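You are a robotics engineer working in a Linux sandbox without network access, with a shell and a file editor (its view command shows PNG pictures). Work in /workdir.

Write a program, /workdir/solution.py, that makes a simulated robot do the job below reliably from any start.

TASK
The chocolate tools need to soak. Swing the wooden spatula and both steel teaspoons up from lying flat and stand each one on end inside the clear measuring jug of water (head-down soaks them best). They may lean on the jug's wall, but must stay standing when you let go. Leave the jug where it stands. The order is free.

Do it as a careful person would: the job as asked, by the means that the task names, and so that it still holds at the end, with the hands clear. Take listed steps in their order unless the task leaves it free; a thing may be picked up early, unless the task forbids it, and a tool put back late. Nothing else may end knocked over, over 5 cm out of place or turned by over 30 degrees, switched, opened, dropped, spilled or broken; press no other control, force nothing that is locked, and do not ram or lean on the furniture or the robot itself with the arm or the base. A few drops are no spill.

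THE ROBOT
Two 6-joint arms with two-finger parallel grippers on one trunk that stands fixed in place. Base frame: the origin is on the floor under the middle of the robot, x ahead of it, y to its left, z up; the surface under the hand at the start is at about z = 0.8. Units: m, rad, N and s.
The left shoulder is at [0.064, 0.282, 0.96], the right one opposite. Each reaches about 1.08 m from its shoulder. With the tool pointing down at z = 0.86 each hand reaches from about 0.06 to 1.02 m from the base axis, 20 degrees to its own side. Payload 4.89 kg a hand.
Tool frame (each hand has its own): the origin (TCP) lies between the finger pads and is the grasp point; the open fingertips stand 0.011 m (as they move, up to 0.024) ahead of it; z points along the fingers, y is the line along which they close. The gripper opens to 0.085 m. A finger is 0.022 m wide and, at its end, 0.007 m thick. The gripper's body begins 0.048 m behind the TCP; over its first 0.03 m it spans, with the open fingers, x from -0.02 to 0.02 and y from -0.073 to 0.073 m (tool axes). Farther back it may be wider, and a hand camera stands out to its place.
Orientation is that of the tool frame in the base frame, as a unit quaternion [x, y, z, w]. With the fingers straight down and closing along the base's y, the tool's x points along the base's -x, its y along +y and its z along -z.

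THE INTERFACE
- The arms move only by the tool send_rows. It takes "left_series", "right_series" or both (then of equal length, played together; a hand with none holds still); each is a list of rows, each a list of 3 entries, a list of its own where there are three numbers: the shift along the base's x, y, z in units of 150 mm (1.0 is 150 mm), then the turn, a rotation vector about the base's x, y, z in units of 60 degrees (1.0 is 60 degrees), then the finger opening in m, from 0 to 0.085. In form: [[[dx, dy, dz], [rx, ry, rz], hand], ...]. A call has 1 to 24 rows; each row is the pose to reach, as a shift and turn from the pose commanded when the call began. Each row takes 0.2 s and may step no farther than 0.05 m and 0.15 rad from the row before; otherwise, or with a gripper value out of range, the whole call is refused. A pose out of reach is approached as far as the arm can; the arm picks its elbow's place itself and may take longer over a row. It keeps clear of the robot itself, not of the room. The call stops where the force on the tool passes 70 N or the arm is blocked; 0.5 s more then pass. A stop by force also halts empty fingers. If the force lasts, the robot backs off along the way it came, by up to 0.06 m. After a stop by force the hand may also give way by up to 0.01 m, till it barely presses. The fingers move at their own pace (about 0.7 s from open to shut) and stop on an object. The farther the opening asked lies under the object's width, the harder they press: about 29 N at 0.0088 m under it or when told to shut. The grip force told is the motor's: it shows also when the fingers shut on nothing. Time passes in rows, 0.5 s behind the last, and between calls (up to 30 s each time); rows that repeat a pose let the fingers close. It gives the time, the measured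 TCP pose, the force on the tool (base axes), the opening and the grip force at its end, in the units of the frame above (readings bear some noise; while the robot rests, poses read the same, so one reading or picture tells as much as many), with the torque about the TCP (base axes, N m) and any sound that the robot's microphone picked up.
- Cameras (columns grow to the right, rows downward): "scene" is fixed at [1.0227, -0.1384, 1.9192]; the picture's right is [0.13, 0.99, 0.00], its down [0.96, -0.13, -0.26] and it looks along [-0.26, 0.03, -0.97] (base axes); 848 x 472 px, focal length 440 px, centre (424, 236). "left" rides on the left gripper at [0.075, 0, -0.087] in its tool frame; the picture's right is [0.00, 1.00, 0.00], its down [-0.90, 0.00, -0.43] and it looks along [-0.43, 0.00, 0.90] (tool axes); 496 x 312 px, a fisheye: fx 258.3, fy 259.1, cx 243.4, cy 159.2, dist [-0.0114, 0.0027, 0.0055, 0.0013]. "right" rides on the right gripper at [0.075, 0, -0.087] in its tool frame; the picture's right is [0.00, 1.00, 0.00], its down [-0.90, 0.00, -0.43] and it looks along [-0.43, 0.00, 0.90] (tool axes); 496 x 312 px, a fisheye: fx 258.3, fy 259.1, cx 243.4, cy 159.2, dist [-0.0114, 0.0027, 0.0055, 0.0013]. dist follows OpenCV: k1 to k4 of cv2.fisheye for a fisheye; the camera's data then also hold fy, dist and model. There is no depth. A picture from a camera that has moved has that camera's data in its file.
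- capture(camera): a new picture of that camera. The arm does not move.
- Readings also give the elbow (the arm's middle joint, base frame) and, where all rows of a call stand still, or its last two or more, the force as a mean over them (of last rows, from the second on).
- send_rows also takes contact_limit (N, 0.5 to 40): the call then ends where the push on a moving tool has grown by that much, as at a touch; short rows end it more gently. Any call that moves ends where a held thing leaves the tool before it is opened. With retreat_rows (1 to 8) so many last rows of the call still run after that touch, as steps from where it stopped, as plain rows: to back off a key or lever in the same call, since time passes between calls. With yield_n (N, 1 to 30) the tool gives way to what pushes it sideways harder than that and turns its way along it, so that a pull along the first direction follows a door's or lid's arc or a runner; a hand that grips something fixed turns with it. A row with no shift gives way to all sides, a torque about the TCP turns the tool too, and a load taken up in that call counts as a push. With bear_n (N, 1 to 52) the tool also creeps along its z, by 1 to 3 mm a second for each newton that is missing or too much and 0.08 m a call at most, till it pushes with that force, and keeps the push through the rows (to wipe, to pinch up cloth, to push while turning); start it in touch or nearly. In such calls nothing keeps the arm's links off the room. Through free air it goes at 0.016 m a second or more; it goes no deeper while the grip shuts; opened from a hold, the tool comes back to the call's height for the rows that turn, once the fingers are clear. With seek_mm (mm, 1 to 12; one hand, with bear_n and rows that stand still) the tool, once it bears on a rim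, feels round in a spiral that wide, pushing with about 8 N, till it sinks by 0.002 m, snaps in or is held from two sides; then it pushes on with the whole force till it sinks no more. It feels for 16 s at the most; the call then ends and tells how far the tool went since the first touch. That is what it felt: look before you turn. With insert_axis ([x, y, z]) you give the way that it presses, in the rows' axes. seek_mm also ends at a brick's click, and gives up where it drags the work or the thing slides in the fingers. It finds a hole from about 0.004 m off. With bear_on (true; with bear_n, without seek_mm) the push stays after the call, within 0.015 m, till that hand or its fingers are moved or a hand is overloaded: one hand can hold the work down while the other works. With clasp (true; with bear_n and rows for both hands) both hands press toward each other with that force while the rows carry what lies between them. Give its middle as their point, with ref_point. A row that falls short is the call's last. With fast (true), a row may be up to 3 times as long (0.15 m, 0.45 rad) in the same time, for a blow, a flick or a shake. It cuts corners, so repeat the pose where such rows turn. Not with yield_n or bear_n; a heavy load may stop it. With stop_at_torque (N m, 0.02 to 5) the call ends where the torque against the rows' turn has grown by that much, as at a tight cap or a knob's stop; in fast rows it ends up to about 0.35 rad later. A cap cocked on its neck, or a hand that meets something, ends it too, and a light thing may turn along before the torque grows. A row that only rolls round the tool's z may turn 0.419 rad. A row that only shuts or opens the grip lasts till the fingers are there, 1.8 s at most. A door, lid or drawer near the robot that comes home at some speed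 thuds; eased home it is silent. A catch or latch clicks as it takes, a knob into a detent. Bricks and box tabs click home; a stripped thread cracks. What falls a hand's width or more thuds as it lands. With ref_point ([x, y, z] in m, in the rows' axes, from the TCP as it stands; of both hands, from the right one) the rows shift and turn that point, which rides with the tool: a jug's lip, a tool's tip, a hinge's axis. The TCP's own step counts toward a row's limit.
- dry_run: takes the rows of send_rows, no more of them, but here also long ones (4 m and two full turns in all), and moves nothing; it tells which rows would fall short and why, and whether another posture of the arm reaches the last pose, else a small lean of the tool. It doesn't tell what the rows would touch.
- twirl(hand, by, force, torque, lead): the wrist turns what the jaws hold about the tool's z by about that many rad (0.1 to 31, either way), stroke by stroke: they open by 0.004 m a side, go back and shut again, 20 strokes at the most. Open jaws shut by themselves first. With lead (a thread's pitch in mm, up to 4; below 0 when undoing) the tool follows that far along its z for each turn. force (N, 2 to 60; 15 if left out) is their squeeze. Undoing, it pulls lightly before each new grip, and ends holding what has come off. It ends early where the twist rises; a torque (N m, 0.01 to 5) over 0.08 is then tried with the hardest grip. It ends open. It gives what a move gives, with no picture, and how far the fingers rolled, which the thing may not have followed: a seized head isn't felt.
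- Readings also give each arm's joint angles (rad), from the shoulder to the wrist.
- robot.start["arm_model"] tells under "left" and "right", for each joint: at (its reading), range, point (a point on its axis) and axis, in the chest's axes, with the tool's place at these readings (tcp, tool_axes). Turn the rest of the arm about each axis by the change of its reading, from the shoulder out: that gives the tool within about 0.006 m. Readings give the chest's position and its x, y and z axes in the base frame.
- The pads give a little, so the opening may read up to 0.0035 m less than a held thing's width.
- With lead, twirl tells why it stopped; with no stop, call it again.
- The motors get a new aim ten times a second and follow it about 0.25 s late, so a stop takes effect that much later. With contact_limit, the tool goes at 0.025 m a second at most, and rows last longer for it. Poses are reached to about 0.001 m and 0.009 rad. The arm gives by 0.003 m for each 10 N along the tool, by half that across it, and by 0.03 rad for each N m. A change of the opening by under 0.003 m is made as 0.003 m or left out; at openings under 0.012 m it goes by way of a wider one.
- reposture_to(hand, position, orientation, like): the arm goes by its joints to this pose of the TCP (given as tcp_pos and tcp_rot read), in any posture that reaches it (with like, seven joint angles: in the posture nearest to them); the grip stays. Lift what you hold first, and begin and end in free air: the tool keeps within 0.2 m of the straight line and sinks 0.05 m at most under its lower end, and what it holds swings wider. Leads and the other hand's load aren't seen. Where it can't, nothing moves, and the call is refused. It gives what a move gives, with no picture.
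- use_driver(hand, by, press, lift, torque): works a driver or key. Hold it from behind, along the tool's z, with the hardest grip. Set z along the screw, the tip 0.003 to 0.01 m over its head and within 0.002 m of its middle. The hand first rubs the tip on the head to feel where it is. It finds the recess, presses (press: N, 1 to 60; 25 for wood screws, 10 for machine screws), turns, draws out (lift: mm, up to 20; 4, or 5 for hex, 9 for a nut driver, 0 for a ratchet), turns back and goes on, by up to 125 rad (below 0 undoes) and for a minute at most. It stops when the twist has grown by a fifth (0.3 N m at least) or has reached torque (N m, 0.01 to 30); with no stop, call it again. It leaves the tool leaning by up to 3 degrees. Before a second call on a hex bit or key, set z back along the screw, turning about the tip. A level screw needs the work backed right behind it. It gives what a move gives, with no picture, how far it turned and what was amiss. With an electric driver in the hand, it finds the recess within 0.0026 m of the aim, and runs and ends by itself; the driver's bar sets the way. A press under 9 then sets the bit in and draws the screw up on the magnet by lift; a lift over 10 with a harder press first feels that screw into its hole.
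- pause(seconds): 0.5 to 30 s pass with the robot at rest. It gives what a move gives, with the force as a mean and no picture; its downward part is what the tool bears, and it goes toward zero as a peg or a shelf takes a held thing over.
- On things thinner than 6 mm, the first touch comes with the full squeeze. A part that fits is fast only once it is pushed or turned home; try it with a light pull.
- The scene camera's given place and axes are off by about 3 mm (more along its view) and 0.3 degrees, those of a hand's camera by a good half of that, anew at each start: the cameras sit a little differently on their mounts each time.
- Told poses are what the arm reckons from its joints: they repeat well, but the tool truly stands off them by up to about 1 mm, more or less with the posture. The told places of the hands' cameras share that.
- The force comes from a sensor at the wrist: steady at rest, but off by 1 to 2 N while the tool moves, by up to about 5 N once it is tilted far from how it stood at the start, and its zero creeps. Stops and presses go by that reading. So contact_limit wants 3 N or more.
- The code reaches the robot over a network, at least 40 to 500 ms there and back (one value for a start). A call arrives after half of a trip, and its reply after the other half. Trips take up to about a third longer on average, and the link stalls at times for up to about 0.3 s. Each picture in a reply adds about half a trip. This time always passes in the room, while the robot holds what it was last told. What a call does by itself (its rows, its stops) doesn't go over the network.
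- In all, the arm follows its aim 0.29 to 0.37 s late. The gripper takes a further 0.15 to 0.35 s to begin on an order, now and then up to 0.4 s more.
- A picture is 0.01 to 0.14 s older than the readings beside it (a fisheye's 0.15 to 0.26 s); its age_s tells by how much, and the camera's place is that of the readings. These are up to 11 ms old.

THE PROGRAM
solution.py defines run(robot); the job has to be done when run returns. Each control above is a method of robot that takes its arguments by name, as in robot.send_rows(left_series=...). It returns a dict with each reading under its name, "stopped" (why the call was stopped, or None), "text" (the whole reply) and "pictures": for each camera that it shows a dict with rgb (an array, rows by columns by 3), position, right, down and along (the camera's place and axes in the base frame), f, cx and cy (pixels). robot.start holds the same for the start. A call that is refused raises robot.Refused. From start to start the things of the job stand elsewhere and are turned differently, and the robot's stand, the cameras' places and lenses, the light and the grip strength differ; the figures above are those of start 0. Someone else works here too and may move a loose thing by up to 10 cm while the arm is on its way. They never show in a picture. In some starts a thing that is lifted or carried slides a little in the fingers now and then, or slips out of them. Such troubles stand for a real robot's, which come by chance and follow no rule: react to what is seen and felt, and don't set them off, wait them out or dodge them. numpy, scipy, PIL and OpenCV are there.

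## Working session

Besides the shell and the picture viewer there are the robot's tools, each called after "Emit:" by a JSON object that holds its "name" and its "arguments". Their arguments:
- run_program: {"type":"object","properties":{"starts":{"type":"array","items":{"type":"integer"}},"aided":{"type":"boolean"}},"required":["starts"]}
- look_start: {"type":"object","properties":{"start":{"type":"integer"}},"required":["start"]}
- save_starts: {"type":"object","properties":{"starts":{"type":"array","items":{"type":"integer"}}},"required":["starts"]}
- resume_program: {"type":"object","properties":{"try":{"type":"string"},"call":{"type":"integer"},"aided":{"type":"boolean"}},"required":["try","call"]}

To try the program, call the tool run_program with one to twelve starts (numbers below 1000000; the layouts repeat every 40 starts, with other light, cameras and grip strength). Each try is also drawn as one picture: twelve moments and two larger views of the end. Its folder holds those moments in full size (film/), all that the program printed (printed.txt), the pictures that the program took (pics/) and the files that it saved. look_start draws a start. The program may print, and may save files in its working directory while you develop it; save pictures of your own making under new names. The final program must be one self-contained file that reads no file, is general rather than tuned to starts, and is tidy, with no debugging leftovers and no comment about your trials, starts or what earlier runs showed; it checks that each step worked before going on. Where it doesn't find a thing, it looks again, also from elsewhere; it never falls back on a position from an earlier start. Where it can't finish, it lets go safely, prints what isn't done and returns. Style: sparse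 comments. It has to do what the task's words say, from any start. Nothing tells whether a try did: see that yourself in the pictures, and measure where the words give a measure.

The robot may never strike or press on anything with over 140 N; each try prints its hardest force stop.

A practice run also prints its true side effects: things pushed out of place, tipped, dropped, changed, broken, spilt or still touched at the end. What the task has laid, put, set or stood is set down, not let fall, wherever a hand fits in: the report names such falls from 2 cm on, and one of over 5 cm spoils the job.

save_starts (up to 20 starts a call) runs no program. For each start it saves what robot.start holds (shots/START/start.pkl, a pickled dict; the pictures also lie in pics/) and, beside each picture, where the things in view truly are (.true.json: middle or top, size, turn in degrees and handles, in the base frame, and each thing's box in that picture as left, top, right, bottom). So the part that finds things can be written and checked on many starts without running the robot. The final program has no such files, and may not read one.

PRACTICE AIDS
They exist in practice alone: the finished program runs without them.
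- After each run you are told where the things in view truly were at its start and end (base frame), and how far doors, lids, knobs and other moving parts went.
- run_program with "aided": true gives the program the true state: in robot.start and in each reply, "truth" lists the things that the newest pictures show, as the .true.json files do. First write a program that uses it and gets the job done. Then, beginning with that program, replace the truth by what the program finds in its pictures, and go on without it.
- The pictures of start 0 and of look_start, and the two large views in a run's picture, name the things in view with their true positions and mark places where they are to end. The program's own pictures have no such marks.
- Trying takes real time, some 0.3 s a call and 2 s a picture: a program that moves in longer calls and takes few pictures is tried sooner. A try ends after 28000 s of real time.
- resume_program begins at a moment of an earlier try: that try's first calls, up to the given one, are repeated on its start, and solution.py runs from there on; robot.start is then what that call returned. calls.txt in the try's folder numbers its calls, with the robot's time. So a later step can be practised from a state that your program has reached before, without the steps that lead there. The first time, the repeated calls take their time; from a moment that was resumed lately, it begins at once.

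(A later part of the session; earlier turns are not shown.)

```bash
cd /workdir; cat dev/src/a_head.py dev/src/b_see.py
```

```text
"""Stand the wooden spatula and both teaspoons head-down in the measuring jug.

Each tool is pinched by its handle with the hand leaning toward the head, swung upright and
lowered until it touches the jug's floor. A tool that cannot be pinched that way where it
lies is first laid on a bare spot nearer the robot, or dragged a little with a fingertip.
"""
from collections import Counter
from contextlib import suppress
from dataclasses import dataclass
from functools import cache, partial
from itertools import chain, product

import cv2
import numpy as np
from scipy import ndimage
from scipy.spatial.transform import Rotation

UP = np.array([0.0, 0.0, 1.0])
TABLE = 0.8
COMPASS = np.radians(np.arange(0, 360, 3))

JUG_FLOOR, JUG_WATER, JUG_RIM = TABLE + 0.006, TABLE + 0.05, TABLE + 0.145
BASE_RADIUS, WATER_RADIUS, RIM_RADIUS = 0.047, 0.049, 0.0595


def heading(angle):
    angle = np.asarray(angle, float)
    return np.stack([np.cos(angle), np.sin(angle), np.zeros_like(angle)], -1)


def bearing(vector):
    return np.arctan2(vector[..., 1], vector[..., 0])


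def dot(a, b):
    return (a * b).sum(-1)


def unit(vector):
    return vector / np.linalg.norm(vector, axis=-1, keepdims=True)


def wrap(angle):
    return (angle + np.pi) % (2 * np.pi) - np.pi


def grid(*axes):
    return np.array(list(product(*axes)), float)


def span(half, step):
    return np.arange(-round(half / step), round(half / step) + 1) * step


def level_axes(yaw):
    along = heading(yaw)
    return np.stack([along, np.cross(UP, along), np.broadcast_to(UP, along.shape)], -1)


def carried(position, axes, points):
    """Points of a moving frame, for any number of its poses."""
    return np.asarray(position)[..., None, :] + points @ np.swapaxes(axes, -1, -2)


class Shape:
    """A flat-lying tool: half width and height along its axis, with the head toward +x."""

    def __init__(self, name, colour, trust, profile, parts):
        self.name, self.colour, self.trust, self.parts = name, colour, trust, parts
        self.stations, self.widths, self.heights = np.array(profile).T / 1000
        self.end = self.stations[-1]
        self.tip = np.array([self.end, 0, self.heights[-1]])
        along = np.linspace(-self.end, self.end, round(2 * self.end / 0.01) + 1)
        self.points = np.array([[u, side * self.width(u), self.height(u)] for u in along for side in (-1, 1)])

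    def width(self, u):
        return np.interp(u, self.stations, self.widths)

    def height(self, u):
        return np.interp(u, self.stations, self.heights)

    @cache
    def outline(self, start=-1, stop=1):
        """Evenly spaced points round the tool's edge, the edge's direction at each, and points just outside."""
        side = np.column_stack([self.stations, self.widths])
        corners = np.vstack([side, side[::-1] * [1, -1], side[:1]])
        way = np.concatenate([[0], np.cumsum(np.linalg.norm(np.diff(corners, axis=0), axis=1))])
        marks = np.linspace(0, way[-1], 160, endpoint=False)
        u, v = (np.interp(marks, way, c) for c in corners.T)
        angles = np.arctan2(np.roll(v, -1) - np.roll(v, 1), np.roll(u, -1) - np.roll(u, 1))
        keep = (u >= start) & (u < stop)
        points = np.column_stack([u, v, self.height(u)])[keep]
        return points, angles[keep], points + 0.016 * heading(angles[keep] + np.pi / 2)

    @cache
    def patch(self, start, stop, blur):
        """Points on and around a stretch of the tool, and how far the tool covers each."""
        reach = self.width(np.linspace(start, stop, 20)).max() + 0.008
        u, v = grid(np.linspace(start, stop, 28), np.linspace(-reach, reach, 19)).T
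        inside = np.minimum(self.width(u) - np.abs(v), self.end - np.abs(u))
        return np.column_stack([u, v, self.height(u)]), np.clip(0.5 + inside / blur, 0, 1)


SPOON = Shape("teaspoon", "steel", 0.6,
              [(-70, 2, 2), (-66, 4.5, 2), (-55, 4.6, 1), (-45, 4.4, 2), (-30, 3.7, 4.5), (-10, 2.7, 9),
               (10, 2, 12), (22, 2.3, 13), (27, 8, 12), (35, 13, 11), (45, 14.5, 11), (57, 12.5, 11),
               (66, 7, 11), (70, 1, 11)],
              [(-0.088, -0.035), (-0.035, 0.02), (0.018, 0.08)])
SPATULA = Shape("spatula", "red", 0.25,
                [(-148.5, 2, 7), (-143, 6.5, 7), (-135, 7.5, 7), (-125, 6.5, 7), (-115, 5, 6), (70, 5, 6),
                 (78, 7, 6), (100, 26, 6), (110, 28, 6), (143, 26, 6), (148.5, 15, 6)],
                [(-0.162, -0.06), (-0.06, 0.07), (0.07, 0.162)])


@dataclass
class Lying:
    shape: Shape
    position: np.ndarray
    yaw: float
    score: float = 1.0


@dataclass
class Standing:
    shape: Shape
    side: float
    seen: bool


@dataclass
class Jug:
    position: np.ndarray
    yaw: float
    score: float = 1.0


def apart(a, b):
    return np.linalg.norm(a.position - b.position)


# ---------------------------------------------------------------- seeing

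def project(picture, points):
    """Pixel coordinates of base-frame points."""
    d = (points - picture["position"]) @ np.array([picture["right"], picture["down"], picture["along"]]).T
    if picture.get("model") == "fisheye":
        off = np.hypot(d[..., 0], d[..., 1]) + 1e-9
        angle = np.arctan2(off, d[..., 2])
        scale = angle * np.polyval([*picture["dist"][::-1], 1], angle ** 2) / off
    else:
        scale = 1 / np.maximum(d[..., 2], 1e-3)
    return np.stack([picture["cx"] - 0.5 + picture["f"] * scale * d[..., 0],
                     picture["cy"] - 0.5 + picture.get("fy", picture["f"]) * scale * d[..., 1]], -1)


def pixels(image, uv, outside=0):
    uv = uv.astype(np.float32)
    return cv2.remap(image, uv[..., 0], uv[..., 1], cv2.INTER_LINEAR, borderValue=outside)


def silhouette(picture, centres, radii):
    """The pixels that these balls cover."""
    mask = np.zeros(picture["rgb"].shape[:2], np.uint8)
    depths = (centres - picture["position"]) @ np.array(picture["along"])
    for pixel, depth, radius in zip(project(picture, centres), depths, radii):
        if depth > 1.3 * radius:
            cv2.circle(mask, tuple(int(c) for c in pixel), int(picture["f"] * radius / depth) + 2, 1, -1)
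    return mask > 0


def seen_from(picture, origin, axes):
    """The picture as if a tool at this pose lay flat at the origin of the table."""
    turned = {name: np.array(picture[name]) @ axes for name in ("right", "down", "along")}
    return {**picture, **turned, "position": (picture["position"] - origin) @ axes + TABLE * UP}


def correlation(values, model, shrink=0.01):
    """Row-wise correlation with a model over the values that are not NaN, shrunk where they vary little."""
    seen = np.isfinite(values)
    count = np.maximum(seen.sum(-1, keepdims=True), 1)
    a = np.where(seen, values - np.nansum(values, -1, keepdims=True) / count, 0)
    b = seen * (model - (seen * model).sum(-1, keepdims=True) / count)
    spread = np.sqrt(((a * a).sum(-1) + shrink * count[..., 0]) * ((b * b).sum(-1) + 1e-6))
    return (a * b).sum(-1) / spread


def climb(score, start, steps, rounds):
    """Pattern search with shrinking steps."""
    best, steps = np.array(start, float), np.array(steps, float)
    pattern = grid(*[(-1, -0.5, 0, 0.5, 1)] * len(best))
    for _ in range(rounds):
        trials = best + pattern * steps
        values = score(trials)
        best, steps = trials[values.argmax()], steps * 0.6
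    return best, values.max()


def channels(rgb):
    """Lightness, yellowness and redness."""
    r, g, b = np.moveaxis(np.log(rgb.astype(np.float32) + 8), -1, 0)
    return np.array([(r + g + b) / 3, (r + g) / 2 - b, r - g - 0.25 * (g - b)])


class TopView:
    """A picture laid flat on the table, with maps of its edges and of how it differs from bare wood."""

    def __init__(self, picture, low, high, cell):
        self.picture, self.low, self.cell = picture, np.array(low[:2], float), cell
        self.camera = np.array(picture["position"])
        x, y = np.meshgrid(np.arange(low[0], high[0], cell), np.arange(low[1], high[1], cell), indexing="ij")
        self.places = np.stack([x, y, np.full_like(x, TABLE)], -1)
        self.pixel = max(cell, np.linalg.norm(self.places.mean((0, 1)) - self.camera) / picture["f"])
        uv = project(picture, self.places)
        self.seen = ndimage.binary_erosion(pixels(np.float32(~picture["hidden"]), uv) > 0.99, iterations=3)
        self.rgb = pixels(picture["rgb"], uv)
        self.colour = channels(self.rgb)
        wood = channels(self.background(0.11))
        self.light, self.yellow, self.red = self.colour - wood
        steel = np.maximum(-self.yellow / np.maximum(wood[1], 0.12), -1.1 * self.light - 0.15)
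        self.maps = {"steel": self.masked(np.clip(steel, 0, 0.9)), "red": self.masked(np.clip(12 * self.red, -0.6, 1.2))}
        self.grey = self.masked(self.smooth(-self.colour[1] - 0.5 * self.colour[0], max(0.0015, self.pixel) / 2))
        self.edges = self.edge_field()
        self.busy = np.float32(np.clip(3 * np.maximum(np.abs(self.yellow), 0.4 * np.abs(self.light)) - 0.2, 0, 1) * self.seen)

    def masked(self, values):
        return np.where(self.seen, values, np.nan).astype(np.float32)

    def smooth(self, values, size):
        return cv2.GaussianBlur(np.nan_to_num(values), (0, 0), size / self.cell)

    def background(self, size):
        step = max(1, round(size / self.cell / 30))
        small = self.rgb[::step, ::step].copy()
        seen = self.seen[::step, ::step]
        if seen.any():
            small[~seen] = np.median(small[seen], 0)
        return cv2.resize(cv2.medianBlur(small, round(size / self.cell / step) | 1), self.rgb.shape[1::-1])

    def edge_field(self):
        """Cosine and sine of twice the edge direction, faded where there is only grain."""
        gx, gy = np.gradient([weight * self.smooth(c, 0.5 * self.pixel)
                              for weight, c in zip((1, 1, 2), self.colour)], axis=(1, 2))
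        xx, yy, xy = (self.smooth((a * b).sum(0), 0.6 * self.pixel) for a, b in ((gx, gx), (gy, gy), (gx, gy)))
        grain = np.percentile((xx + yy)[self.seen], 25) if self.seen.any() else 1.0
        return np.array([yy - xx, -2 * xy]) / (xx + yy + 5 * grain + 1e-12) * self.seen

    def on_table(self, points):
        """Where the camera sees these points against the table."""
        ray = points - self.camera
        return self.camera[:2] + ray[..., :2] * (TABLE - self.camera[2]) / np.minimum(ray[..., 2:], -1e-3)

    def at(self, values, points, outside=np.nan):
        cells = ((self.on_table(points) - self.low) / self.cell)[..., ::-1]
        return pixels(values, cells.reshape(-1, cells.shape[-2], 2), outside).reshape(cells.shape[:-1])

    def edge_match(self, points, angles):
        cos, sin = (self.at(field.astype(np.float32), points, 0) for field in self.edges)
        return (cos * np.cos(2 * angles) + sin * np.sin(2 * angles)).mean(-1)

    def outline_search(self, points, angles, beside, yaws, count):
        """The best poses (x, y, yaw) of an outline anywhere in the view."""
        level, step = points[:, 2].mean(), round(0.004 / self.cell)
        scale = (self.camera[2] - TABLE) / (self.camera[2] - TABLE - level)
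        fields = [self.smooth(field, 0.002)[::step, ::step].astype(np.float32) for field in self.edges]
        weights = np.concatenate([1.5 - np.cos(angles) ** 8, 0.7 * (np.cos(angles) ** 8 - 1.5)])
        points, angles = np.vstack([points, beside]), np.tile(angles, 2)
        half = int(np.linalg.norm(points[:, :2], axis=1).max() * scale / (step * self.cell)) + 2
        best, best_yaw = np.full(fields[0].shape, -np.inf), np.zeros(fields[0].shape)
        for yaw in yaws:
            cells = np.rint((points @ level_axes(yaw).T)[:, :2] * scale / (step * self.cell)).astype(int) + half
            score = 0
            for field, wave in zip(fields, (np.cos, np.sin)):
                kernel = np.zeros((2 * half + 1, 2 * half + 1), np.float32)
                np.add.at(kernel, tuple(cells.T), wave(2 * (angles + yaw)) * weights)
                score = score + cv2.filter2D(field, -1, kernel, borderType=cv2.BORDER_CONSTANT)
            best_yaw[score > best] = yaw
            best = np.maximum(best, score)
        top = best == ndimage.maximum_filter(best, 7)
        order = np.argsort(-best[top])[:count]
        places = self.camera[:2] + (self.places[::step, ::step][top][order, :2] - self.camera[:2]) / scale
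        return np.column_stack([places, best_yaw[top][order]])

    def part_match(self, shape, part, position, axes, unseen):
        """How well a stretch of a tool shows at each of these poses; what is out of view counts as given."""
        (edge, angles, beside), (patch, cover) = shape.outline(*part), shape.patch(*part, 1.7 * self.pixel)
        colours = self.at(self.maps[shape.colour], carried(position, axes, patch))
        share = np.isfinite(colours).mean(-1)
        edges = self.edge_match(carried(position, axes, edge), angles + bearing(axes[..., 0])[:, None])
        match = ((1 - shape.trust) * np.minimum(edges / np.maximum(share, 0.3), 1) + shape.trust * correlation(colours, cover)
                 - 0.4 * self.at(self.busy, carried(position, axes, beside), 0.3).mean(-1))
        weight = np.minimum(1, 1.6 * share)
        return weight * match + (1 - weight) * unseen

    def tool_match(self, shape, poses):
        frames = np.column_stack([poses[:, :2], np.full(len(poses), TABLE)]), level_axes(poses[:, 2])
        each = [self.part_match(shape, part, *frames, unseen) for part, unseen in zip(shape.parts, (0.3, 0.3, 0.0))]
        return 0.35 * np.mean(each, 0) + 0.35 * np.min(each, 0) + 0.3 * each[-1]

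    def find_tools(self, shape, count=80):
        """Tools of one shape, the best match first."""
        score = partial(self.tool_match, shape)
        poses = self.outline_search(*shape.outline(), np.arange(0, 2 * np.pi, 0.007 / shape.end), count)
        nudges = grid((0,), (-0.002, 0, 0.002), np.array([-0.0025, 0, 0.0025, np.pi * shape.end]) / shape.end)
        trials = np.array([pose + np.column_stack([nudges[:, 1:2] * heading(pose[2] + np.pi / 2)[:2], nudges[:, 2]])
                           for pose in poses])
        values = np.array([score(trial) for trial in trials])
        found = []
        for i in np.argsort(-values.max(1))[:8]:
            pose = trials[i, values[i].argmax()]
            pose, value = climb(score, pose, (0.005, 0.005, 0.004 / shape.end), 5)
            found.append(Lying(shape, np.array([*pose[:2], TABLE]), wrap(pose[2]), value))
        found.sort(key=lambda tool: -tool.score)
        return [tool for i, tool in enumerate(found) if all(apart(tool, other) > 0.02 for other in found[:i])]

    def find_slip(self, shape, station):
        """How far a tool that should lie at the origin has slid toward its head and pivoted about a station."""
        def score(trials):
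            slide, pivot, yaw = trials.T
            axes = Rotation.from_euler("ZY", np.column_stack([yaw, pivot])).as_matrix()
            position = [station, 0, TABLE] + (slide - station)[:, None] * axes[..., 0]
            match = self.part_match(shape, shape.parts[-1], position, axes, 0.2)
            return match - 2000 * slide ** 2 - 0.3 * np.abs(pivot) - 5 * yaw ** 2

        trials = grid((0,), np.radians(range(-6, 19)), np.radians((-2, 0, 2)))
        return climb(score, trials[score(trials).argmax()], (0.004, 0.02, 0.02), 4)[0][:2]

    def circle_match(self, places, radius, level, contrast):
        """How clearly a level circle shows about each place, greyer inside than out."""
        angles = np.linspace(0, 2 * np.pi, 90, endpoint=False)
        ring, width = heading(angles), max(0.0015, self.pixel)
        centre = np.column_stack([places, np.full(len(places), level)])[:, None]
        inner, outer = (self.at(self.grey, centre + ring * (radius + side * width)) for side in (-1, 1))
        step = np.nan_to_num(np.tanh((inner - outer) / contrast)).mean(1)
        return (step + self.edge_match(centre + ring * radius, angles + np.pi / 2)) / 2

    def water_match(self, places):
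        return self.circle_match(places, WATER_RADIUS, JUG_WATER, 0.1)

    def find_jug(self):
        """The place at which both the water's edge and the rim show best."""
        def score(places):
            water, rim = self.water_match(places), self.circle_match(places, RIM_RADIUS, JUG_RIM, 0.05)
            return 0.4 * water + 0.2 * rim + 0.4 * np.minimum(water, rim)

        angles = np.linspace(0, 2 * np.pi, 90, endpoint=False)
        edge = heading(angles) * WATER_RADIUS + (JUG_WATER - TABLE) * UP
        places = self.outline_search(edge, angles + np.pi / 2, edge - 0.025 * heading(angles), [0], 40)[:, :2]
        place, value = max((climb(score, place, (0.006, 0.006), 5) for place in places[np.argsort(-score(places))[:6]]),
                           key=lambda found: found[1])
        position = np.array([*place, TABLE])
        return Jug(position, self.handle_yaw(position), value)

    def behind(self, jug, points, radius):
        """Which of these places on the table the jug covers in the picture."""
        centres = self.on_table(jug.position + np.linspace(0, JUG_RIM - TABLE, 4)[:, None] * UP)
        return np.linalg.norm(points[..., None, :2] - centres, axis=-1).min(-1) < radius

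    def handle_yaw(self, position):
        """The direction in which the jug's handle shows best as a bar with two edges."""
        bar = np.array([[r, 0, 0.132] for r in np.arange(0.066, 0.094, 0.002)])
        strip = [carried(position, level_axes(COMPASS), bar + [0, v, 0]) for v in (-0.015, -0.009, 0, 0.009, 0.015)]
        grey = self.masked(self.smooth(-self.colour[1], 0.0025))
        left, middle, right = (self.at(grey, points) for points in strip[::2])
        paler = np.nan_to_num(np.tanh((2 * middle - left - right - 0.7 * np.abs(left - right)) / 0.15)).mean(1)
        edges = np.minimum(*(self.edge_match(points, COMPASS[:, None]) for points in strip[1::2]))
        return COMPASS[np.argmax(paler + edges)]

    def find_standing(self, shape, jug, sides):
        """The side on which a handle shows best as it leans from the jug's floor to its wall, and the match."""
        def score(trials):
            out, across, side = trials.T[..., None]
            foot = out[..., None] * heading(side) + across[..., None] * heading(side + np.pi / 2)
            way = (RIM_RADIUS - 0.006) * heading(side) - foot
            way[..., 2] = np.sqrt(np.minimum(4 * shape.end ** 2 - dot(way, way), (JUG_RIM - JUG_FLOOR) ** 2))
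            length = np.linspace(shape.end - shape.parts[-1][0], 0.135, 20)[:, None]
            middle = jug.position + (JUG_FLOOR - TABLE) * UP + foot + length * unit(way)
            wide = shape.width(shape.end - length) * unit(np.cross(way, UP))
            angles = bearing(np.gradient(self.on_table(middle), axis=1))
            edges = [self.edge_match(middle + sign * wide, angles) for sign in (-1, 1)]
            return (np.min(edges, 0) + np.mean(edges, 0)) / 2

        trials = grid((-0.035, -0.015, 0.005, 0.02), span(0.03, 0.003), sides)
        best, value = climb(score, trials[score(trials).argmax()], (0.005, 0.0015, 0.01), 3)
        return best[2], value

    def front_edge(self, before):
        """The table's near edge: the clearest long step from floor to wood in front of a given x."""
        step = np.diff(self.smooth(self.colour[0] + 2 * self.colour[1], 0.003), axis=0)
        step = np.sort(np.where(self.seen[1:] & self.seen[:-1], np.abs(step), 0), axis=1)
        strength = step[:, step.shape[1] // 2:step.shape[1] * 3 // 4].mean(1)
        x = self.places[1:, 0, 0]
        return x[np.where(x < before - 0.04, strength, -1).argmax()]

    def clutter(self):
        """Places that are not bare wood."""
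        light, yellow, red = self.colour - channels(self.background(0.3))
        odd = ((np.abs(self.yellow) > 0.13) | (np.abs(self.light) > 0.22) | (np.abs(self.red) > 0.08)
               | (yellow < -0.2) | (light < -0.5))
        return ndimage.binary_closing(odd & self.seen, iterations=2)
```

```bash
cd /workdir; cat dev/src/c_arm.py dev/src/d_plan.py
```

```text
# ---------------------------------------------------------------- the arms

UPPER_ARM, FOREARM, WRIST_OFFSET, WRIST_LINK, TOOL_LENGTH = 0.425, 0.392, 0.134, 0.1, 0.2422
PAD_HALF = 0.011
WIDE = 0.085
CAMERA_PLACE, CAMERA_PITCH = np.array([0.075, 0, -0.087]), 0.445


class Interrupted(Exception):
    """A step did not go as planned."""


def tool_axes(yaw, tilt):
    """Fingers down with the camera toward yaw, then leaning toward yaw by tilt."""
    yaw, tilt = np.broadcast_arrays(yaw, tilt)
    sin, cos = np.sin(tilt)[..., None], np.cos(tilt)[..., None]
    x, z = cos * heading(yaw) + sin * UP, sin * heading(yaw) - cos * UP
    return np.stack([x, np.cross(z, x), z], -1)


def fingertip(opening):
    """How far the fingertips stand ahead of the TCP."""
    return np.sqrt(0.0575 ** 2 - (opening / 2 - 0.0057) ** 2) - 0.033


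@cache
def hand_points(opening, step):
    """Points along the outer edges of the fingers, their links and the camera, in tool axes."""
    gap, tip = opening / 2, fingertip(opening)
    edges = [[(x, gap + 0.0075, tip), (x, gap + 0.012, tip - 0.008), (x, gap + 0.013, tip - 0.037)]
             for x in (-PAD_HALF, PAD_HALF)]
    edges += [[(x, gap + 0.028, tip - 0.044), (x, 0.063 + gap / 4, -0.068), (x, 0.042, -0.095)]
              for x in (-0.0135, 0.0135)]
    edges += [[(x, gap + 0.012, tip - 0.04), (x, 0.02, -0.08)] for x in (-0.0195, 0.0195)]
    edges += [[(-0.056, 0.018, -0.083), (-0.056, 0.018, -0.12)],
              [(0.062, 0.016, -0.095), (0.087, 0.016, -0.082), (0.103, 0.016, -0.105)]]
    points = np.vstack([np.linspace(a, b, int(np.linalg.norm(np.subtract(a, b)) / step) + 2)
                        for edge in edges for a, b in zip(edge, edge[1:])])
    points = np.unique(points.round(5), axis=0)
    return np.vstack([points, points * [1, -1, 1]])


class Arm:
    LINK_RADIUS = 0.048

    def __init__(self, robot, side, readings):
        self.robot, self.side, self.readings = robot, side, readings
        model = robot.start["arm_model"][side]
        self.sign = 1 if side == "left" else -1
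        self.base = np.add(robot.start["chest position"], model["point"][0])
        self.limits = np.delete(model["range"], 2, axis=0)
        self.opening = WIDE
        self.failures = Counter()
        self.home = self.solve(self.base + 0.46 * heading(self.sign * 0.4) + 0.22 * UP,
                               tool_axes(np.pi + self.sign * 0.7, 0.0))

    @property
    def position(self):
        return np.array(self.readings[self.side + "_tcp_pos"])

    @property
    def axes(self):
        return Rotation.from_quat(self.readings[self.side + "_tcp_rot"]).as_matrix()

    @property
    def gap(self):
        return self.readings[self.side + "_finger_gap"]

    @property
    def holds(self):
        return self.opening == 0 and self.gap > 0.001

    @property
    def joints(self):
        joints = self.solve(self.position, self.axes)
        return joints if np.isfinite(joints).all() else np.delete(self.readings[self.side + "_joint angles"], 2)

    def solve(self, position, axes):
        """Joint angles in the elbow-up posture; NaN out of reach."""
        x, z = axes[..., 0], axes[..., 2]
        wrist = position - TOOL_LENGTH * z - self.base
        with np.errstate(invalid="ignore", divide="ignore"):
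            pan = bearing(wrist) + self.sign * np.arcsin(WRIST_OFFSET / np.hypot(wrist[..., 0], wrist[..., 1]))
            out, across = heading(pan), heading(pan + np.pi / 2)
            link = unit(np.cross(z, across))
            far, high = dot(wrist - WRIST_LINK * link, out), (wrist - WRIST_LINK * link)[..., 2]
            elbow = np.arccos((far ** 2 + high ** 2 - UPPER_ARM ** 2 - FOREARM ** 2) / (2 * UPPER_ARM * FOREARM))
            shoulder = np.arctan2(far, high) - np.arctan2(FOREARM * np.sin(elbow), UPPER_ARM + FOREARM * np.cos(elbow))
            return np.stack([-self.sign * pan, shoulder, elbow,
                             shoulder + elbow + np.arctan2(link[..., 2], dot(link, out)),
                             np.arccos(-self.sign * dot(z, across)),
                             self.sign * np.arctan2(dot(np.cross(link, x), z), -dot(link, x))], -1)

    def posture(self, joints):
        """The TCP's position and axes, and points along the links from the elbow to the palm."""
        pan, shoulder, elbow, pitch, yaw, roll = np.moveaxis(joints[..., None], -2, 0)
        out, across = heading(-self.sign * pan[..., 0]), heading(np.pi / 2 - self.sign * pan[..., 0])
        bend = self.base + UPPER_ARM * (np.sin(shoulder) * out + np.cos(shoulder) * UP)
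        first = bend + FOREARM * (np.sin(shoulder + elbow) * out + np.cos(shoulder + elbow) * UP)
        second = first - self.sign * WRIST_OFFSET * across
        link = np.cos(pitch - shoulder - elbow) * out + np.sin(pitch - shoulder - elbow) * UP
        third = second + WRIST_LINK * link
        z = np.sin(yaw) * np.cross(across, link) - self.sign * np.cos(yaw) * across
        x = self.sign * np.sin(roll) * np.cross(z, link) - np.cos(roll) * link
        stretches = ((bend, first, 15), (first + self.sign * 0.015 * across, second, 6),
                     (second - 0.02 * link, third, 5), (third - 0.02 * z, third + 0.125 * z, 6))
        links = np.concatenate([np.linspace(a, b, n, axis=-2) for a, b, n in stretches], -2)
        return third + TOOL_LENGTH * z, np.stack([x, np.cross(z, x), z], -1), links

    def balls(self):
        """Centres and radii of balls that cover the arm as it stands."""
        gap, tip = self.gap / 2, fingertip(min(self.gap, WIDE))
        finger = np.vstack([np.linspace([0, gap + 0.005, tip - 0.005, 0.013], [0, gap + 0.007, tip - 0.035, 0.014], 7),
                            np.linspace([0, gap + 0.013, tip - 0.043, 0.018], [0, 0.04 + gap / 4, -0.07, 0.018], 6)])
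        hand = np.vstack([finger, finger * [1, -1, 1, 1], [0, 0, -0.08, 0.045], [0.08, 0, -0.1, 0.035]])
        links = self.posture(self.joints)[2]
        return (np.vstack([carried(self.position, self.axes, hand[:, :3]), links]),
                np.concatenate([hand[:, 3], np.full(len(links), 0.06)]))

    def strain(self, joints):
        """A cost that grows toward joint limits and singular postures; infinite past them."""
        room = np.minimum(joints - self.limits[:, 0], self.limits[:, 1] - joints).min(-1)
        elbow, wrist = joints[..., 2], np.sin(joints[..., 4])
        fits = (room > 0.03) & (elbow > 0.16) & (elbow < 2.4) & (wrist > 0.3) & (joints[..., 3] > 0.6)
        cost = (2 * np.maximum(0, 0.15 - room) + 2 * np.maximum(0, 0.55 - elbow) + np.maximum(0, 0.6 - wrist))
        return np.where(fits, cost, np.inf)

    def paths(self, goal):
        """Paths of joint angles to a goal, ever more arched: first with the TCP on a straight course, then swinging."""
        start, share = self.joints, np.linspace(0, 1, 81)[:, None]
        here, there = self.posture(np.array([start, goal]))[0]
        for straight, arch, ramp in product((True, False), (0, 0.08, 0.16, 0.25, 0.4, 0.6), (0.35, 0.12)):
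            rise = arch * (1 - np.clip(1 - np.minimum(share, 1 - share) / ramp, 0, 1) ** 2)
            along = share if ramp > 0.2 else np.clip((share - 0.06) / 0.88, 0, 1)
            path = start + along * (goal - start) - rise * [0, 1, 0, 1, 0, 0]
            if not straight:
                yield path
                continue
            path = self.solve(here + along * (there - here) + 0.6 * rise * UP, self.posture(path)[1])
            if np.isfinite(self.strain(path[1:])).all() and np.abs(np.diff(path, axis=0)).max() < 0.15:
                yield path

    def send(self, positions, axes, opening=None, **options):
        """Play poses as rows; gives the reason of a stop, or None."""
        self.opening = self.opening if opening is None else opening
        for first in range(0, len(positions), 24):
            shifts = (np.array(positions[first:first + 24]) - self.position) / 0.15
            turns = Rotation.from_matrix(np.array(axes[first:first + 24]) @ self.axes.T).as_rotvec() / (np.pi / 3)
            rows = [[shift.tolist(), turn.tolist(), float(self.opening)] for shift, turn in zip(shifts, turns)]
            self.readings.update(self.robot.send_rows(**{self.side + "_series": rows}, **options))
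            if self.readings["stopped"]:
                return self.readings["stopped"]
        return None

    def arrive(self, stop, position):
        if stop or np.linalg.norm(self.position - position) > 0.01:
            raise Interrupted(f"the {self.side} hand did not arrive ({stop or 'out of reach'})")

    def line(self, position, axes=None, opening=None, step=0.03, **options):
        start, turned = self.position, self.axes
        turn = np.zeros(3) if axes is None else Rotation.from_matrix(axes @ turned.T).as_rotvec()
        count = int(max(np.linalg.norm(position - start) / step, np.linalg.norm(turn) / 0.1)) + 1
        shares = np.arange(1, count + 1)[:, None] / count
        return self.send(start + shares * (position - start), Rotation.from_rotvec(shares * turn).as_matrix() @ turned,
                         opening, **options)

    def move(self, position, axes=None, opening=None, step=0.03):
        self.arrive(self.line(position, axes, opening, step), position)

    def feel(self, position, step, force=4):
        """Move slowly toward a place; gives whether something was touched on the way."""
        stop = self.line(position, step=step, contact_limit=force)
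        if stop and "force on the tool changed" not in stop:
            raise Interrupted(f"the {self.side} hand was stopped ({stop})")
        return bool(stop)

    def grip(self, opening):
        self.send([self.position], [self.axes], opening)

    def pinch(self):
        """Shut the fingers, drawing back as their tips move out."""
        while self.opening > 0.036:
            opening = self.opening - 0.008
            self.move(self.position - (fingertip(opening) - fingertip(self.opening)) * self.axes[:, 2], opening=opening)
        self.grip(0.0)

    def follow(self, path, opening=None):
        """Go along a dense path of joint angles, easing in and out."""
        positions, axes, _ = self.posture(path)
        turns = Rotation.from_matrix(axes[1:] @ np.swapaxes(axes[:-1], 1, 2)).magnitude()
        way = np.cumsum([0, *np.maximum(np.linalg.norm(np.diff(positions, axis=0), axis=1) / 0.04, turns / 0.115)])
        paces = np.ones(int(way[-1]) + 2)
        paces[[0, -1]] = 0.5
        marks = np.cumsum(paces) * way[-1] / paces.sum()
        positions, axes, _ = self.posture(np.column_stack([np.interp(marks, way, joint) for joint in path.T]))
        self.arrive(self.send(positions, axes, opening), positions[-1])



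# ---------------------------------------------------------------- planning

CLUTTER_TOP = TABLE + 0.065
DRAG, DRAG_FEE = 0.05, 2.5
ABOVE_JUG = (JUG_RIM - JUG_FLOOR + 0.03) * UP


@dataclass(eq=False)
class Grip:
    """The TCP's pose in the frame of a lying tool, with the lowest fingertip edge on the table at a station."""
    shape: Shape
    station: float
    tilt: float
    reverse: bool = False
    cost: float = 0.0

    def __post_init__(self):
        self.axes = tool_axes(np.pi * self.reverse, self.tilt)
        self.edge = np.array([-PAD_HALF * np.sign(self.tilt), 0, fingertip(0.01)])
        self.position = np.array([self.station, 0, 0]) - self.axes @ self.edge

    def held(self):
        return (self.shape.points - self.position) @ self.axes

    def pose(self, position, axes, skew=0.0):
        """The TCP's pose for a pose of the tool, turned by skew about the pinch."""
        turned = axes @ level_axes(skew) @ self.axes
        return position + self.station * axes[..., 0] - turned @ self.edge, turned

    def as_seen(self, picture, position, axes):
        """The grip as the hand's camera shows it, with the TCP at this pose."""
        turned = axes @ self.axes.T
        picture = seen_from(picture, position - turned @ self.position, turned)
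        view = TopView(picture, (self.station, -0.07), (1.7 * self.shape.end, 0.07), 0.001)
        slide, pivot = view.find_slip(self.shape, self.station)
        return Grip(self.shape, self.station - slide, self.tilt + pivot)

    def hover(self, axes):
        """The shift from the pinch to a place from which the hand's camera sees the tool."""
        height = 0.1 if self.shape is SPOON else 0.14
        camera = self.position + self.axes @ CAMERA_PLACE + height * UP
        ahead = camera[0] * (1 if self.reverse else -1)
        near, far = camera[2] * np.tan(self.tilt - CAMERA_PITCH + np.array([-0.22, 0.22]))
        return height * UP + (ahead - np.clip(ahead, near, far)) * np.cross(UP, axes[..., 1])

    def opening(self, skew):
        """The opening that lets both fingers pass the tool."""
        position, axes = self.pose(np.zeros(3), np.eye(3), skew)
        x, y, z = ((self.shape.points - position) @ axes).T
        between = (np.abs(x) < PAD_HALF + 0.006) & (z < self.edge[2] + 0.006) & (z > -0.03)
        return max(0.03, round(2 * np.abs(y[between]).max() + 0.016, 3))

    def price(self, skew):
        return self.cost + 1.2 * skew ** 2 + 0.2 * abs(skew)


class Press(Grip):
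    """Shut fingertips set on a tool to drag it."""

    def opening(self, skew):
        return 0.0

    def price(self, skew):
        return self.cost


@cache
def final_grips(shape):
    """Grips from which a tool can be stood in the jug: the hand leans toward the head."""
    if shape is SPOON:
        return [Grip(shape, -0.033, np.radians(tilt)) for tilt in (51, 56)]
    return [Grip(shape, -0.035, np.radians(tilt), cost=(50 - tilt) / 60) for tilt in (30, 40, 50)]


@cache
def moving_grips(shape):
    """Grips for laying a tool down elsewhere, the cheapest near its balance point."""
    stations = (0.003, -0.012, -0.03, -0.042, -0.054) if shape is SPOON else (0.03, -0.02, -0.08)
    grips = []
    for station, tilt, reverse in product(stations, (-40, -32, -25, -15, 0, 15, 25, 32, 40, 48, 56), (False, True)):
        head_side = (tilt > 0) != reverse
        if shape is SPOON and station > 0 and (tilt == 0 or head_side and abs(tilt) < 35):
            station -= 0.006
        flimsy = 50 * max(0, -0.03 - station) if shape is SPOON else 0
        cost = abs(tilt) / 150 + 6 * abs(station - stations[0]) + flimsy
        grips.append(Grip(shape, station, np.radians(tilt), reverse, cost))
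    return grips


@cache
def presses(shape):
    return [Press(shape, share * shape.end, np.radians(tilt), cost=tilt / 150 + abs(share - 0.65) / 3)
            for share, tilt in product((0.65, -0.3, -0.75), (15, 35, 48, 56))]


@dataclass
class Pick:
    arm: Arm
    grip: Grip
    skew: float
    cost: float

    def pose(self, tool):
        return self.grip.pose(tool.position, level_axes(tool.yaw), self.skew)


@dataclass
class Stand:
    """A pose of the TCP that stands the held tool on the jug's floor, leaning toward a side."""
    shape: Shape
    side: float
    position: np.ndarray
    axes: np.ndarray
    cost: float


def box_distance(*gaps):
    """Distance from a box, given the gaps along its axes; negative inside."""
    return np.sqrt(sum(np.maximum(gap, 0) ** 2 for gap in gaps)) + np.minimum(np.max(gaps, 0), 0)


class Room:
    """What the arms have to keep clear of while they go for the first of the tools, and the choices that follow."""

    def __init__(self, view, jug, standing, tools=()):
        self.view, self.jug, self.standing = view, jug, standing
        self.front = view.front_edge(jug.position[0])
        known = (view.places[..., 0] < self.front + 0.01) | view.behind(jug, view.places, 0.075)
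        flat = self.footprint(tools, 0.016)
        specks = view.clutter() & ~known & ~flat
        cores = self.way_to(~ndimage.binary_fill_holes(self.way_to(specks) < 0.011)) > 0.026
        self.to_solid = np.minimum(self.way_to(cores) - 0.018, self.way_to(~view.seen & ~known) + 0.01)
        self.to_speck = self.way_to(specks | self.footprint(tools[1:], 0.005))
        self.to_anything = np.minimum(self.to_solid, self.way_to(specks | flat))

    def footprint(self, tools, margin):
        covered = np.zeros_like(self.view.seen)
        for tool in tools:
            x, y, _ = np.moveaxis((self.view.places - tool.position) @ level_axes(tool.yaw), -1, 0)
            covered |= (np.abs(x) < tool.shape.end + margin) & (np.abs(y) < tool.shape.width(x) + margin)
        return covered

    def way_to(self, mask):
        return ndimage.distance_transform_edt(~mask) * self.view.cell

    def lookup(self, values, points):
        cells = np.nan_to_num((points[..., :2] - self.view.low) / self.view.cell).round().astype(int)
        return values[np.clip(cells[..., 0], 0, len(values) - 1), np.clip(cells[..., 1], 0, values.shape[1] - 1)]

    def jug_distance(self, points, hollow=False):
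        """Distance from the jug and from a spatula that stands in it."""
        x, y, z = np.moveaxis((points - self.jug.position) @ level_axes(self.jug.yaw), -1, 0)
        z = z + TABLE
        out = np.hypot(x, y) - np.interp(z, [TABLE, JUG_RIM], [BASE_RADIUS, RIM_RADIUS])
        parts = [box_distance(np.abs(out + 0.001) - 0.0015 if hollow else out, z - JUG_RIM),
                 box_distance(np.abs(x - 0.08) - 0.022, np.abs(y) - 0.013, z - JUG_RIM + 0.005),
                 box_distance(np.abs(x + 0.066) - 0.007, np.abs(y) - 0.02, np.abs(z - JUG_RIM + 0.015) - 0.015)]
        for other in self.standing:
            if other.shape is SPATULA:
                handle = (0.053 + 0.25 * (z - JUG_RIM))[..., None] * heading(other.side - self.jug.yaw)
                thickness = 0.008 + 0.2 * np.maximum(z - JUG_RIM, 0)
                parts.append(box_distance(np.hypot(x - handle[..., 0], y - handle[..., 1]) - thickness, z - TABLE - 0.305))
        return np.min(parts, 0)

    def clearance(self, arm, joints, hand, hollow=False):
        """Least distance of the links and of the hand's points from the jug, and the undersides of both."""
        position, axes, links = arm.posture(joints)
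        points = carried(position, axes, hand)
        return (self.jug_distance(links).min(-1) - arm.LINK_RADIUS, self.jug_distance(points, hollow).min(-1),
                links - arm.LINK_RADIUS * UP, points)

    def risk(self, points, radius):
        """The cost of bringing these points down over clutter."""
        solid = np.clip(1 + (radius - self.lookup(self.to_solid, points)) / 0.012, 0, 1)
        speck = np.clip(1 + (radius - self.lookup(self.to_speck, points)) / 0.012, 0, 1)
        depth = CLUTTER_TOP - points[..., 2]
        return (2.0 * solid * np.clip(depth / 0.03, 0, 1) + 0.3 * speck * np.clip(depth / 0.02 - 2, 0, 1)).max(-1)

    def reach_down(self, arm, grip, position, yaw, skew=0.0):
        """The cost of bringing the hand straight down onto a tool at each of these poses."""
        tcp, axes = grip.pose(position, level_axes(yaw), skew)
        joints = arm.solve(np.array([tcp, tcp + 0.04 * UP, tcp + grip.hover(axes)]), axes[None])
        cost = arm.strain(joints).max(0) + grip.price(skew)
        fits = np.isfinite(cost)
        if not fits.any():
            return cost
        hand = hand_points(grip.opening(skew), 0.02)
        if (hand @ grip.axes[2] + grip.position[2])[hand[:, 2] < -0.03].min() < 0.012:
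            return cost + np.inf
        to_links, to_hand, (links, _), (points, _) = self.clearance(arm, joints[::2, fits], hand)
        gap = np.minimum(to_links, to_hand).min(0)
        over_table = np.where(links[..., 0] > self.front - 0.04, links[..., 2], np.inf).min(1) - TABLE
        risk = np.maximum(self.risk(links, 0.035), self.risk(points, 0.0))
        cost[fits] += np.where((gap > 0.006) & (over_table > 0.015), 25 * np.maximum(0, 0.03 - gap) + risk, np.inf)
        return cost

    def picks(self, arm, tool, grips, skews):
        """For each grip that can be had, its best pick; the cheapest first."""
        found = []
        for grip in grips:
            best = Pick(arm, grip, 0.0, np.inf)
            for skew in np.radians(sorted(skews, key=abs)):
                if grip.price(skew) < best.cost and grip.opening(skew) < 0.075:
                    cost = self.reach_down(arm, grip, tool.position[None], np.array([tool.yaw]), skew)[0]
                    best = min(best, Pick(arm, grip, skew, cost + 0.6 * arm.failures[grip]), key=lambda pick: pick.cost)
            found.append(best)
        return sorted((pick for pick in found if np.isfinite(pick.cost)), key=lambda pick: pick.cost)

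    def stand(self, arm, grip, blocked=()):
        """The best way to stand a held tool in the jug with its head near the wall, or None."""
        shape = grip.shape
        feet, leans, rolls = ((0.018, 0.014, 0.01), (8, 6), (0,)) if shape is SPOON else ((0.028,), (8,), (0, 180))
        side, foot, lean, roll = grid(np.radians(range(0, 360, 10)), feet, np.radians(leans), np.radians(rolls)).T
        turn = Rotation.from_euler("ZYX", np.column_stack([side + np.pi, np.pi / 2 - lean, roll])).as_matrix()
        origin = self.jug.position + foot[:, None] * heading(side) + (JUG_FLOOR - TABLE) * UP - turn @ shape.tip
        position, axes = origin + turn @ grip.position, turn @ grip.axes
        joints = arm.solve(np.array([position, position + ABOVE_JUG]), axes[None])
        cost = arm.strain(joints).max(0) + 30 * (feet[0] - foot) - lean + 0.15 * (2 - np.sin(joints[0, :, 4]))
        for other in self.standing:
            cost += 2 * (np.abs(wrap(side - other.side)) - 2.1) ** 2
        for other in blocked:
            cost += 8 * np.maximum(0, 1 - np.abs(wrap(side - other.side)))
        fits = np.isfinite(cost)
        if not fits.any():
            return None
        to_links, to_hand, _, _ = self.clearance(arm, joints[0, fits], hand_points(0.016, 0.004), hollow=True)
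        cost[fits] += np.where((to_links > 0.012) & (to_hand > 0.002), 100 * np.maximum(0, 0.009 - to_hand), np.inf)
        best = np.nan_to_num(cost, nan=np.inf).argmin()
        return Stand(shape, side[best], position[best], axes[best], cost[best]) if np.isfinite(cost[best]) else None

    def spots(self, shape, near):
        """Poses on bare table, well behind its edge, with a cost for each."""
        x, y, yaw = grid(np.arange(0.08, 0.3, 0.035) + self.front, span(0.6, 0.04), np.radians(range(0, 360, 20))).T
        position = np.column_stack([x, y, np.full_like(x, TABLE)])
        points = carried(position, level_axes(yaw), shape.points)
        room = np.minimum(self.lookup(self.to_anything, points), self.jug_distance(points) - 0.04).min(1)
        inside = points[..., 0].min(1) - self.front
        cost = (15 * np.maximum(0, 0.04 - room) + 8 * np.maximum(0, 0.07 - inside)
                + 4 * np.maximum(0, x - self.front - 0.16) + 0.6 * np.linalg.norm(position - near, axis=1))
        keep = (room > 0.015) & (inside > 0.03)
        return position[keep], yaw[keep], cost[keep]

    def plan(self, arms, tool, patience):
        """A pick and, unless it can go straight on to the jug, the pose to which it moves the tool."""
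        stands = [(arm, grip, self.stand(arm, grip)) for arm, grip in product(arms, final_grips(tool.shape))]
        finals = [(arm, grip, stand.cost) for arm, grip, stand in stands if stand]
        if not finals:
            return None, None
        skews = (0,) if tool.shape is SPOON else (-20, -10, 0, 10, 20)
        options = [(pick.cost + extra, pick, None) for arm, grip, extra in finals
                   for pick in self.picks(arm, tool, [grip], skews)]
        fee = min(final[2] for final in finals) + patience
        if all(option[0] > fee for option in options):
            options += self.relays(arms, tool, finals, patience - 0.5)
        if all(option[0] > fee + DRAG_FEE for option in options):
            options += self.drags(arms, tool, fee + DRAG_FEE)
        return min(options, key=lambda option: option[0], default=(0, None, None))[1:]

    def relays(self, arms, tool, finals, fee):
        position, yaw, cost = self.spots(tool.shape, tool.position)
        cost = cost + fee + np.min([self.reach_down(arm, grip, position, yaw) + extra for arm, grip, extra in finals], 0)
        keep = np.argsort(cost)[:400]
        position, yaw, cost = position[keep], yaw[keep], cost[keep]
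        options = []
        for arm in arms:
            for pick in self.picks(arm, tool, moving_grips(tool.shape), range(-50, 51, 10))[:8]:
                turn = np.abs(wrap(yaw - tool.yaw - pick.skew))
                total = cost + pick.cost + 0.5 * self.reach_down(arm, pick.grip, position, yaw) + 0.03 * turn
                if np.isfinite(total).any():
                    options.append((total.min(), pick, Lying(tool.shape, position[total.argmin()], yaw[total.argmin()])))
        return options

    def drags(self, arms, tool, fee):
        position = tool.position + DRAG * heading(COMPASS[::10])
        yaw = np.full(len(position), tool.yaw)
        points = carried(position, level_axes(yaw), tool.shape.points)
        room = np.min([self.lookup(self.to_solid, points), self.lookup(self.to_speck, points),
                       self.jug_distance(points) - 0.03, points[..., 0] - self.front - 0.04], (0, 2))
        options = []
        for arm in arms:
            far = np.linalg.norm(position - arm.base, axis=1)
            cost = fee + 20 * np.maximum(0, 0.025 - room) + 8 * np.maximum(0, far - max(0.95, far.min()))
            for pick in self.picks(arm, tool, presses(tool.shape), range(-180, 180, 12))[:4]:
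                total = cost + 0.3 * (pick.cost + self.reach_down(arm, pick.grip, position, yaw, pick.skew))
                options.append((total.min(), pick, Lying(tool.shape, position[total.argmin()], tool.yaw)))
        return [option for option in options if np.isfinite(option[0])]

    def lookouts(self, arm, yaw, held):
        """Poses for looking into the jug, with a held tool beside it and over the table; the best first."""
        turn, shift = grid(span(np.pi, 0.35), (-0.08, 0.08) if len(held) else (0,)).T
        axes = tool_axes(yaw + turn, -0.15)
        height = 0.18 - (held @ axes[0, 2]).min() if len(held) else 0.33
        position = self.jug.position + 0.03 * heading(yaw + turn) + shift[:, None] * axes[..., 1] + height * UP
        cost = (arm.strain(arm.solve(position, axes)) + 0.5 * np.abs(turn)
                + np.linalg.norm(position - arm.position, axis=1) + 10 * np.maximum(0, self.front + 0.1 - position[:, 0]))
        clear = self.jug_distance(carried(position, axes, np.vstack([hand_points(WIDE, 0.02), held]))).min(1) > 0.01
        return [(position[i], axes[i]) for i in np.argsort(cost) if clear[i] and np.isfinite(cost[i])]

    def route(self, arm, goal, hand):
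        """A path of joint angles to the goal, arched as far as it takes to pass over everything."""
        routes = []
        for path in arm.paths(goal):
            to_links, to_hand, links, points = self.clearance(arm, path, hand)
            low = np.concatenate([links, points], 1)
            height = np.where(low[..., 0] > self.front - 0.05, low[..., 2], 2.0).min(1) - CLUTTER_TOP
            gaps = np.array([to_links, to_hand, height])
            growth = np.linspace(0, 0.15, len(path))
            at_ends = np.minimum(gaps[:, :1] + growth, gaps[:, -1:] + growth[::-1])
            routes.append(((gaps - np.minimum(0.024, at_ends - 0.002)).min(), path))
            if routes[-1][0] >= 0:
                return path
        shortfall, path = max(routes, key=lambda route: route[0])
        if shortfall < -0.012:
            raise Interrupted(f"no clear way for the {arm.side} arm")
        return path
```

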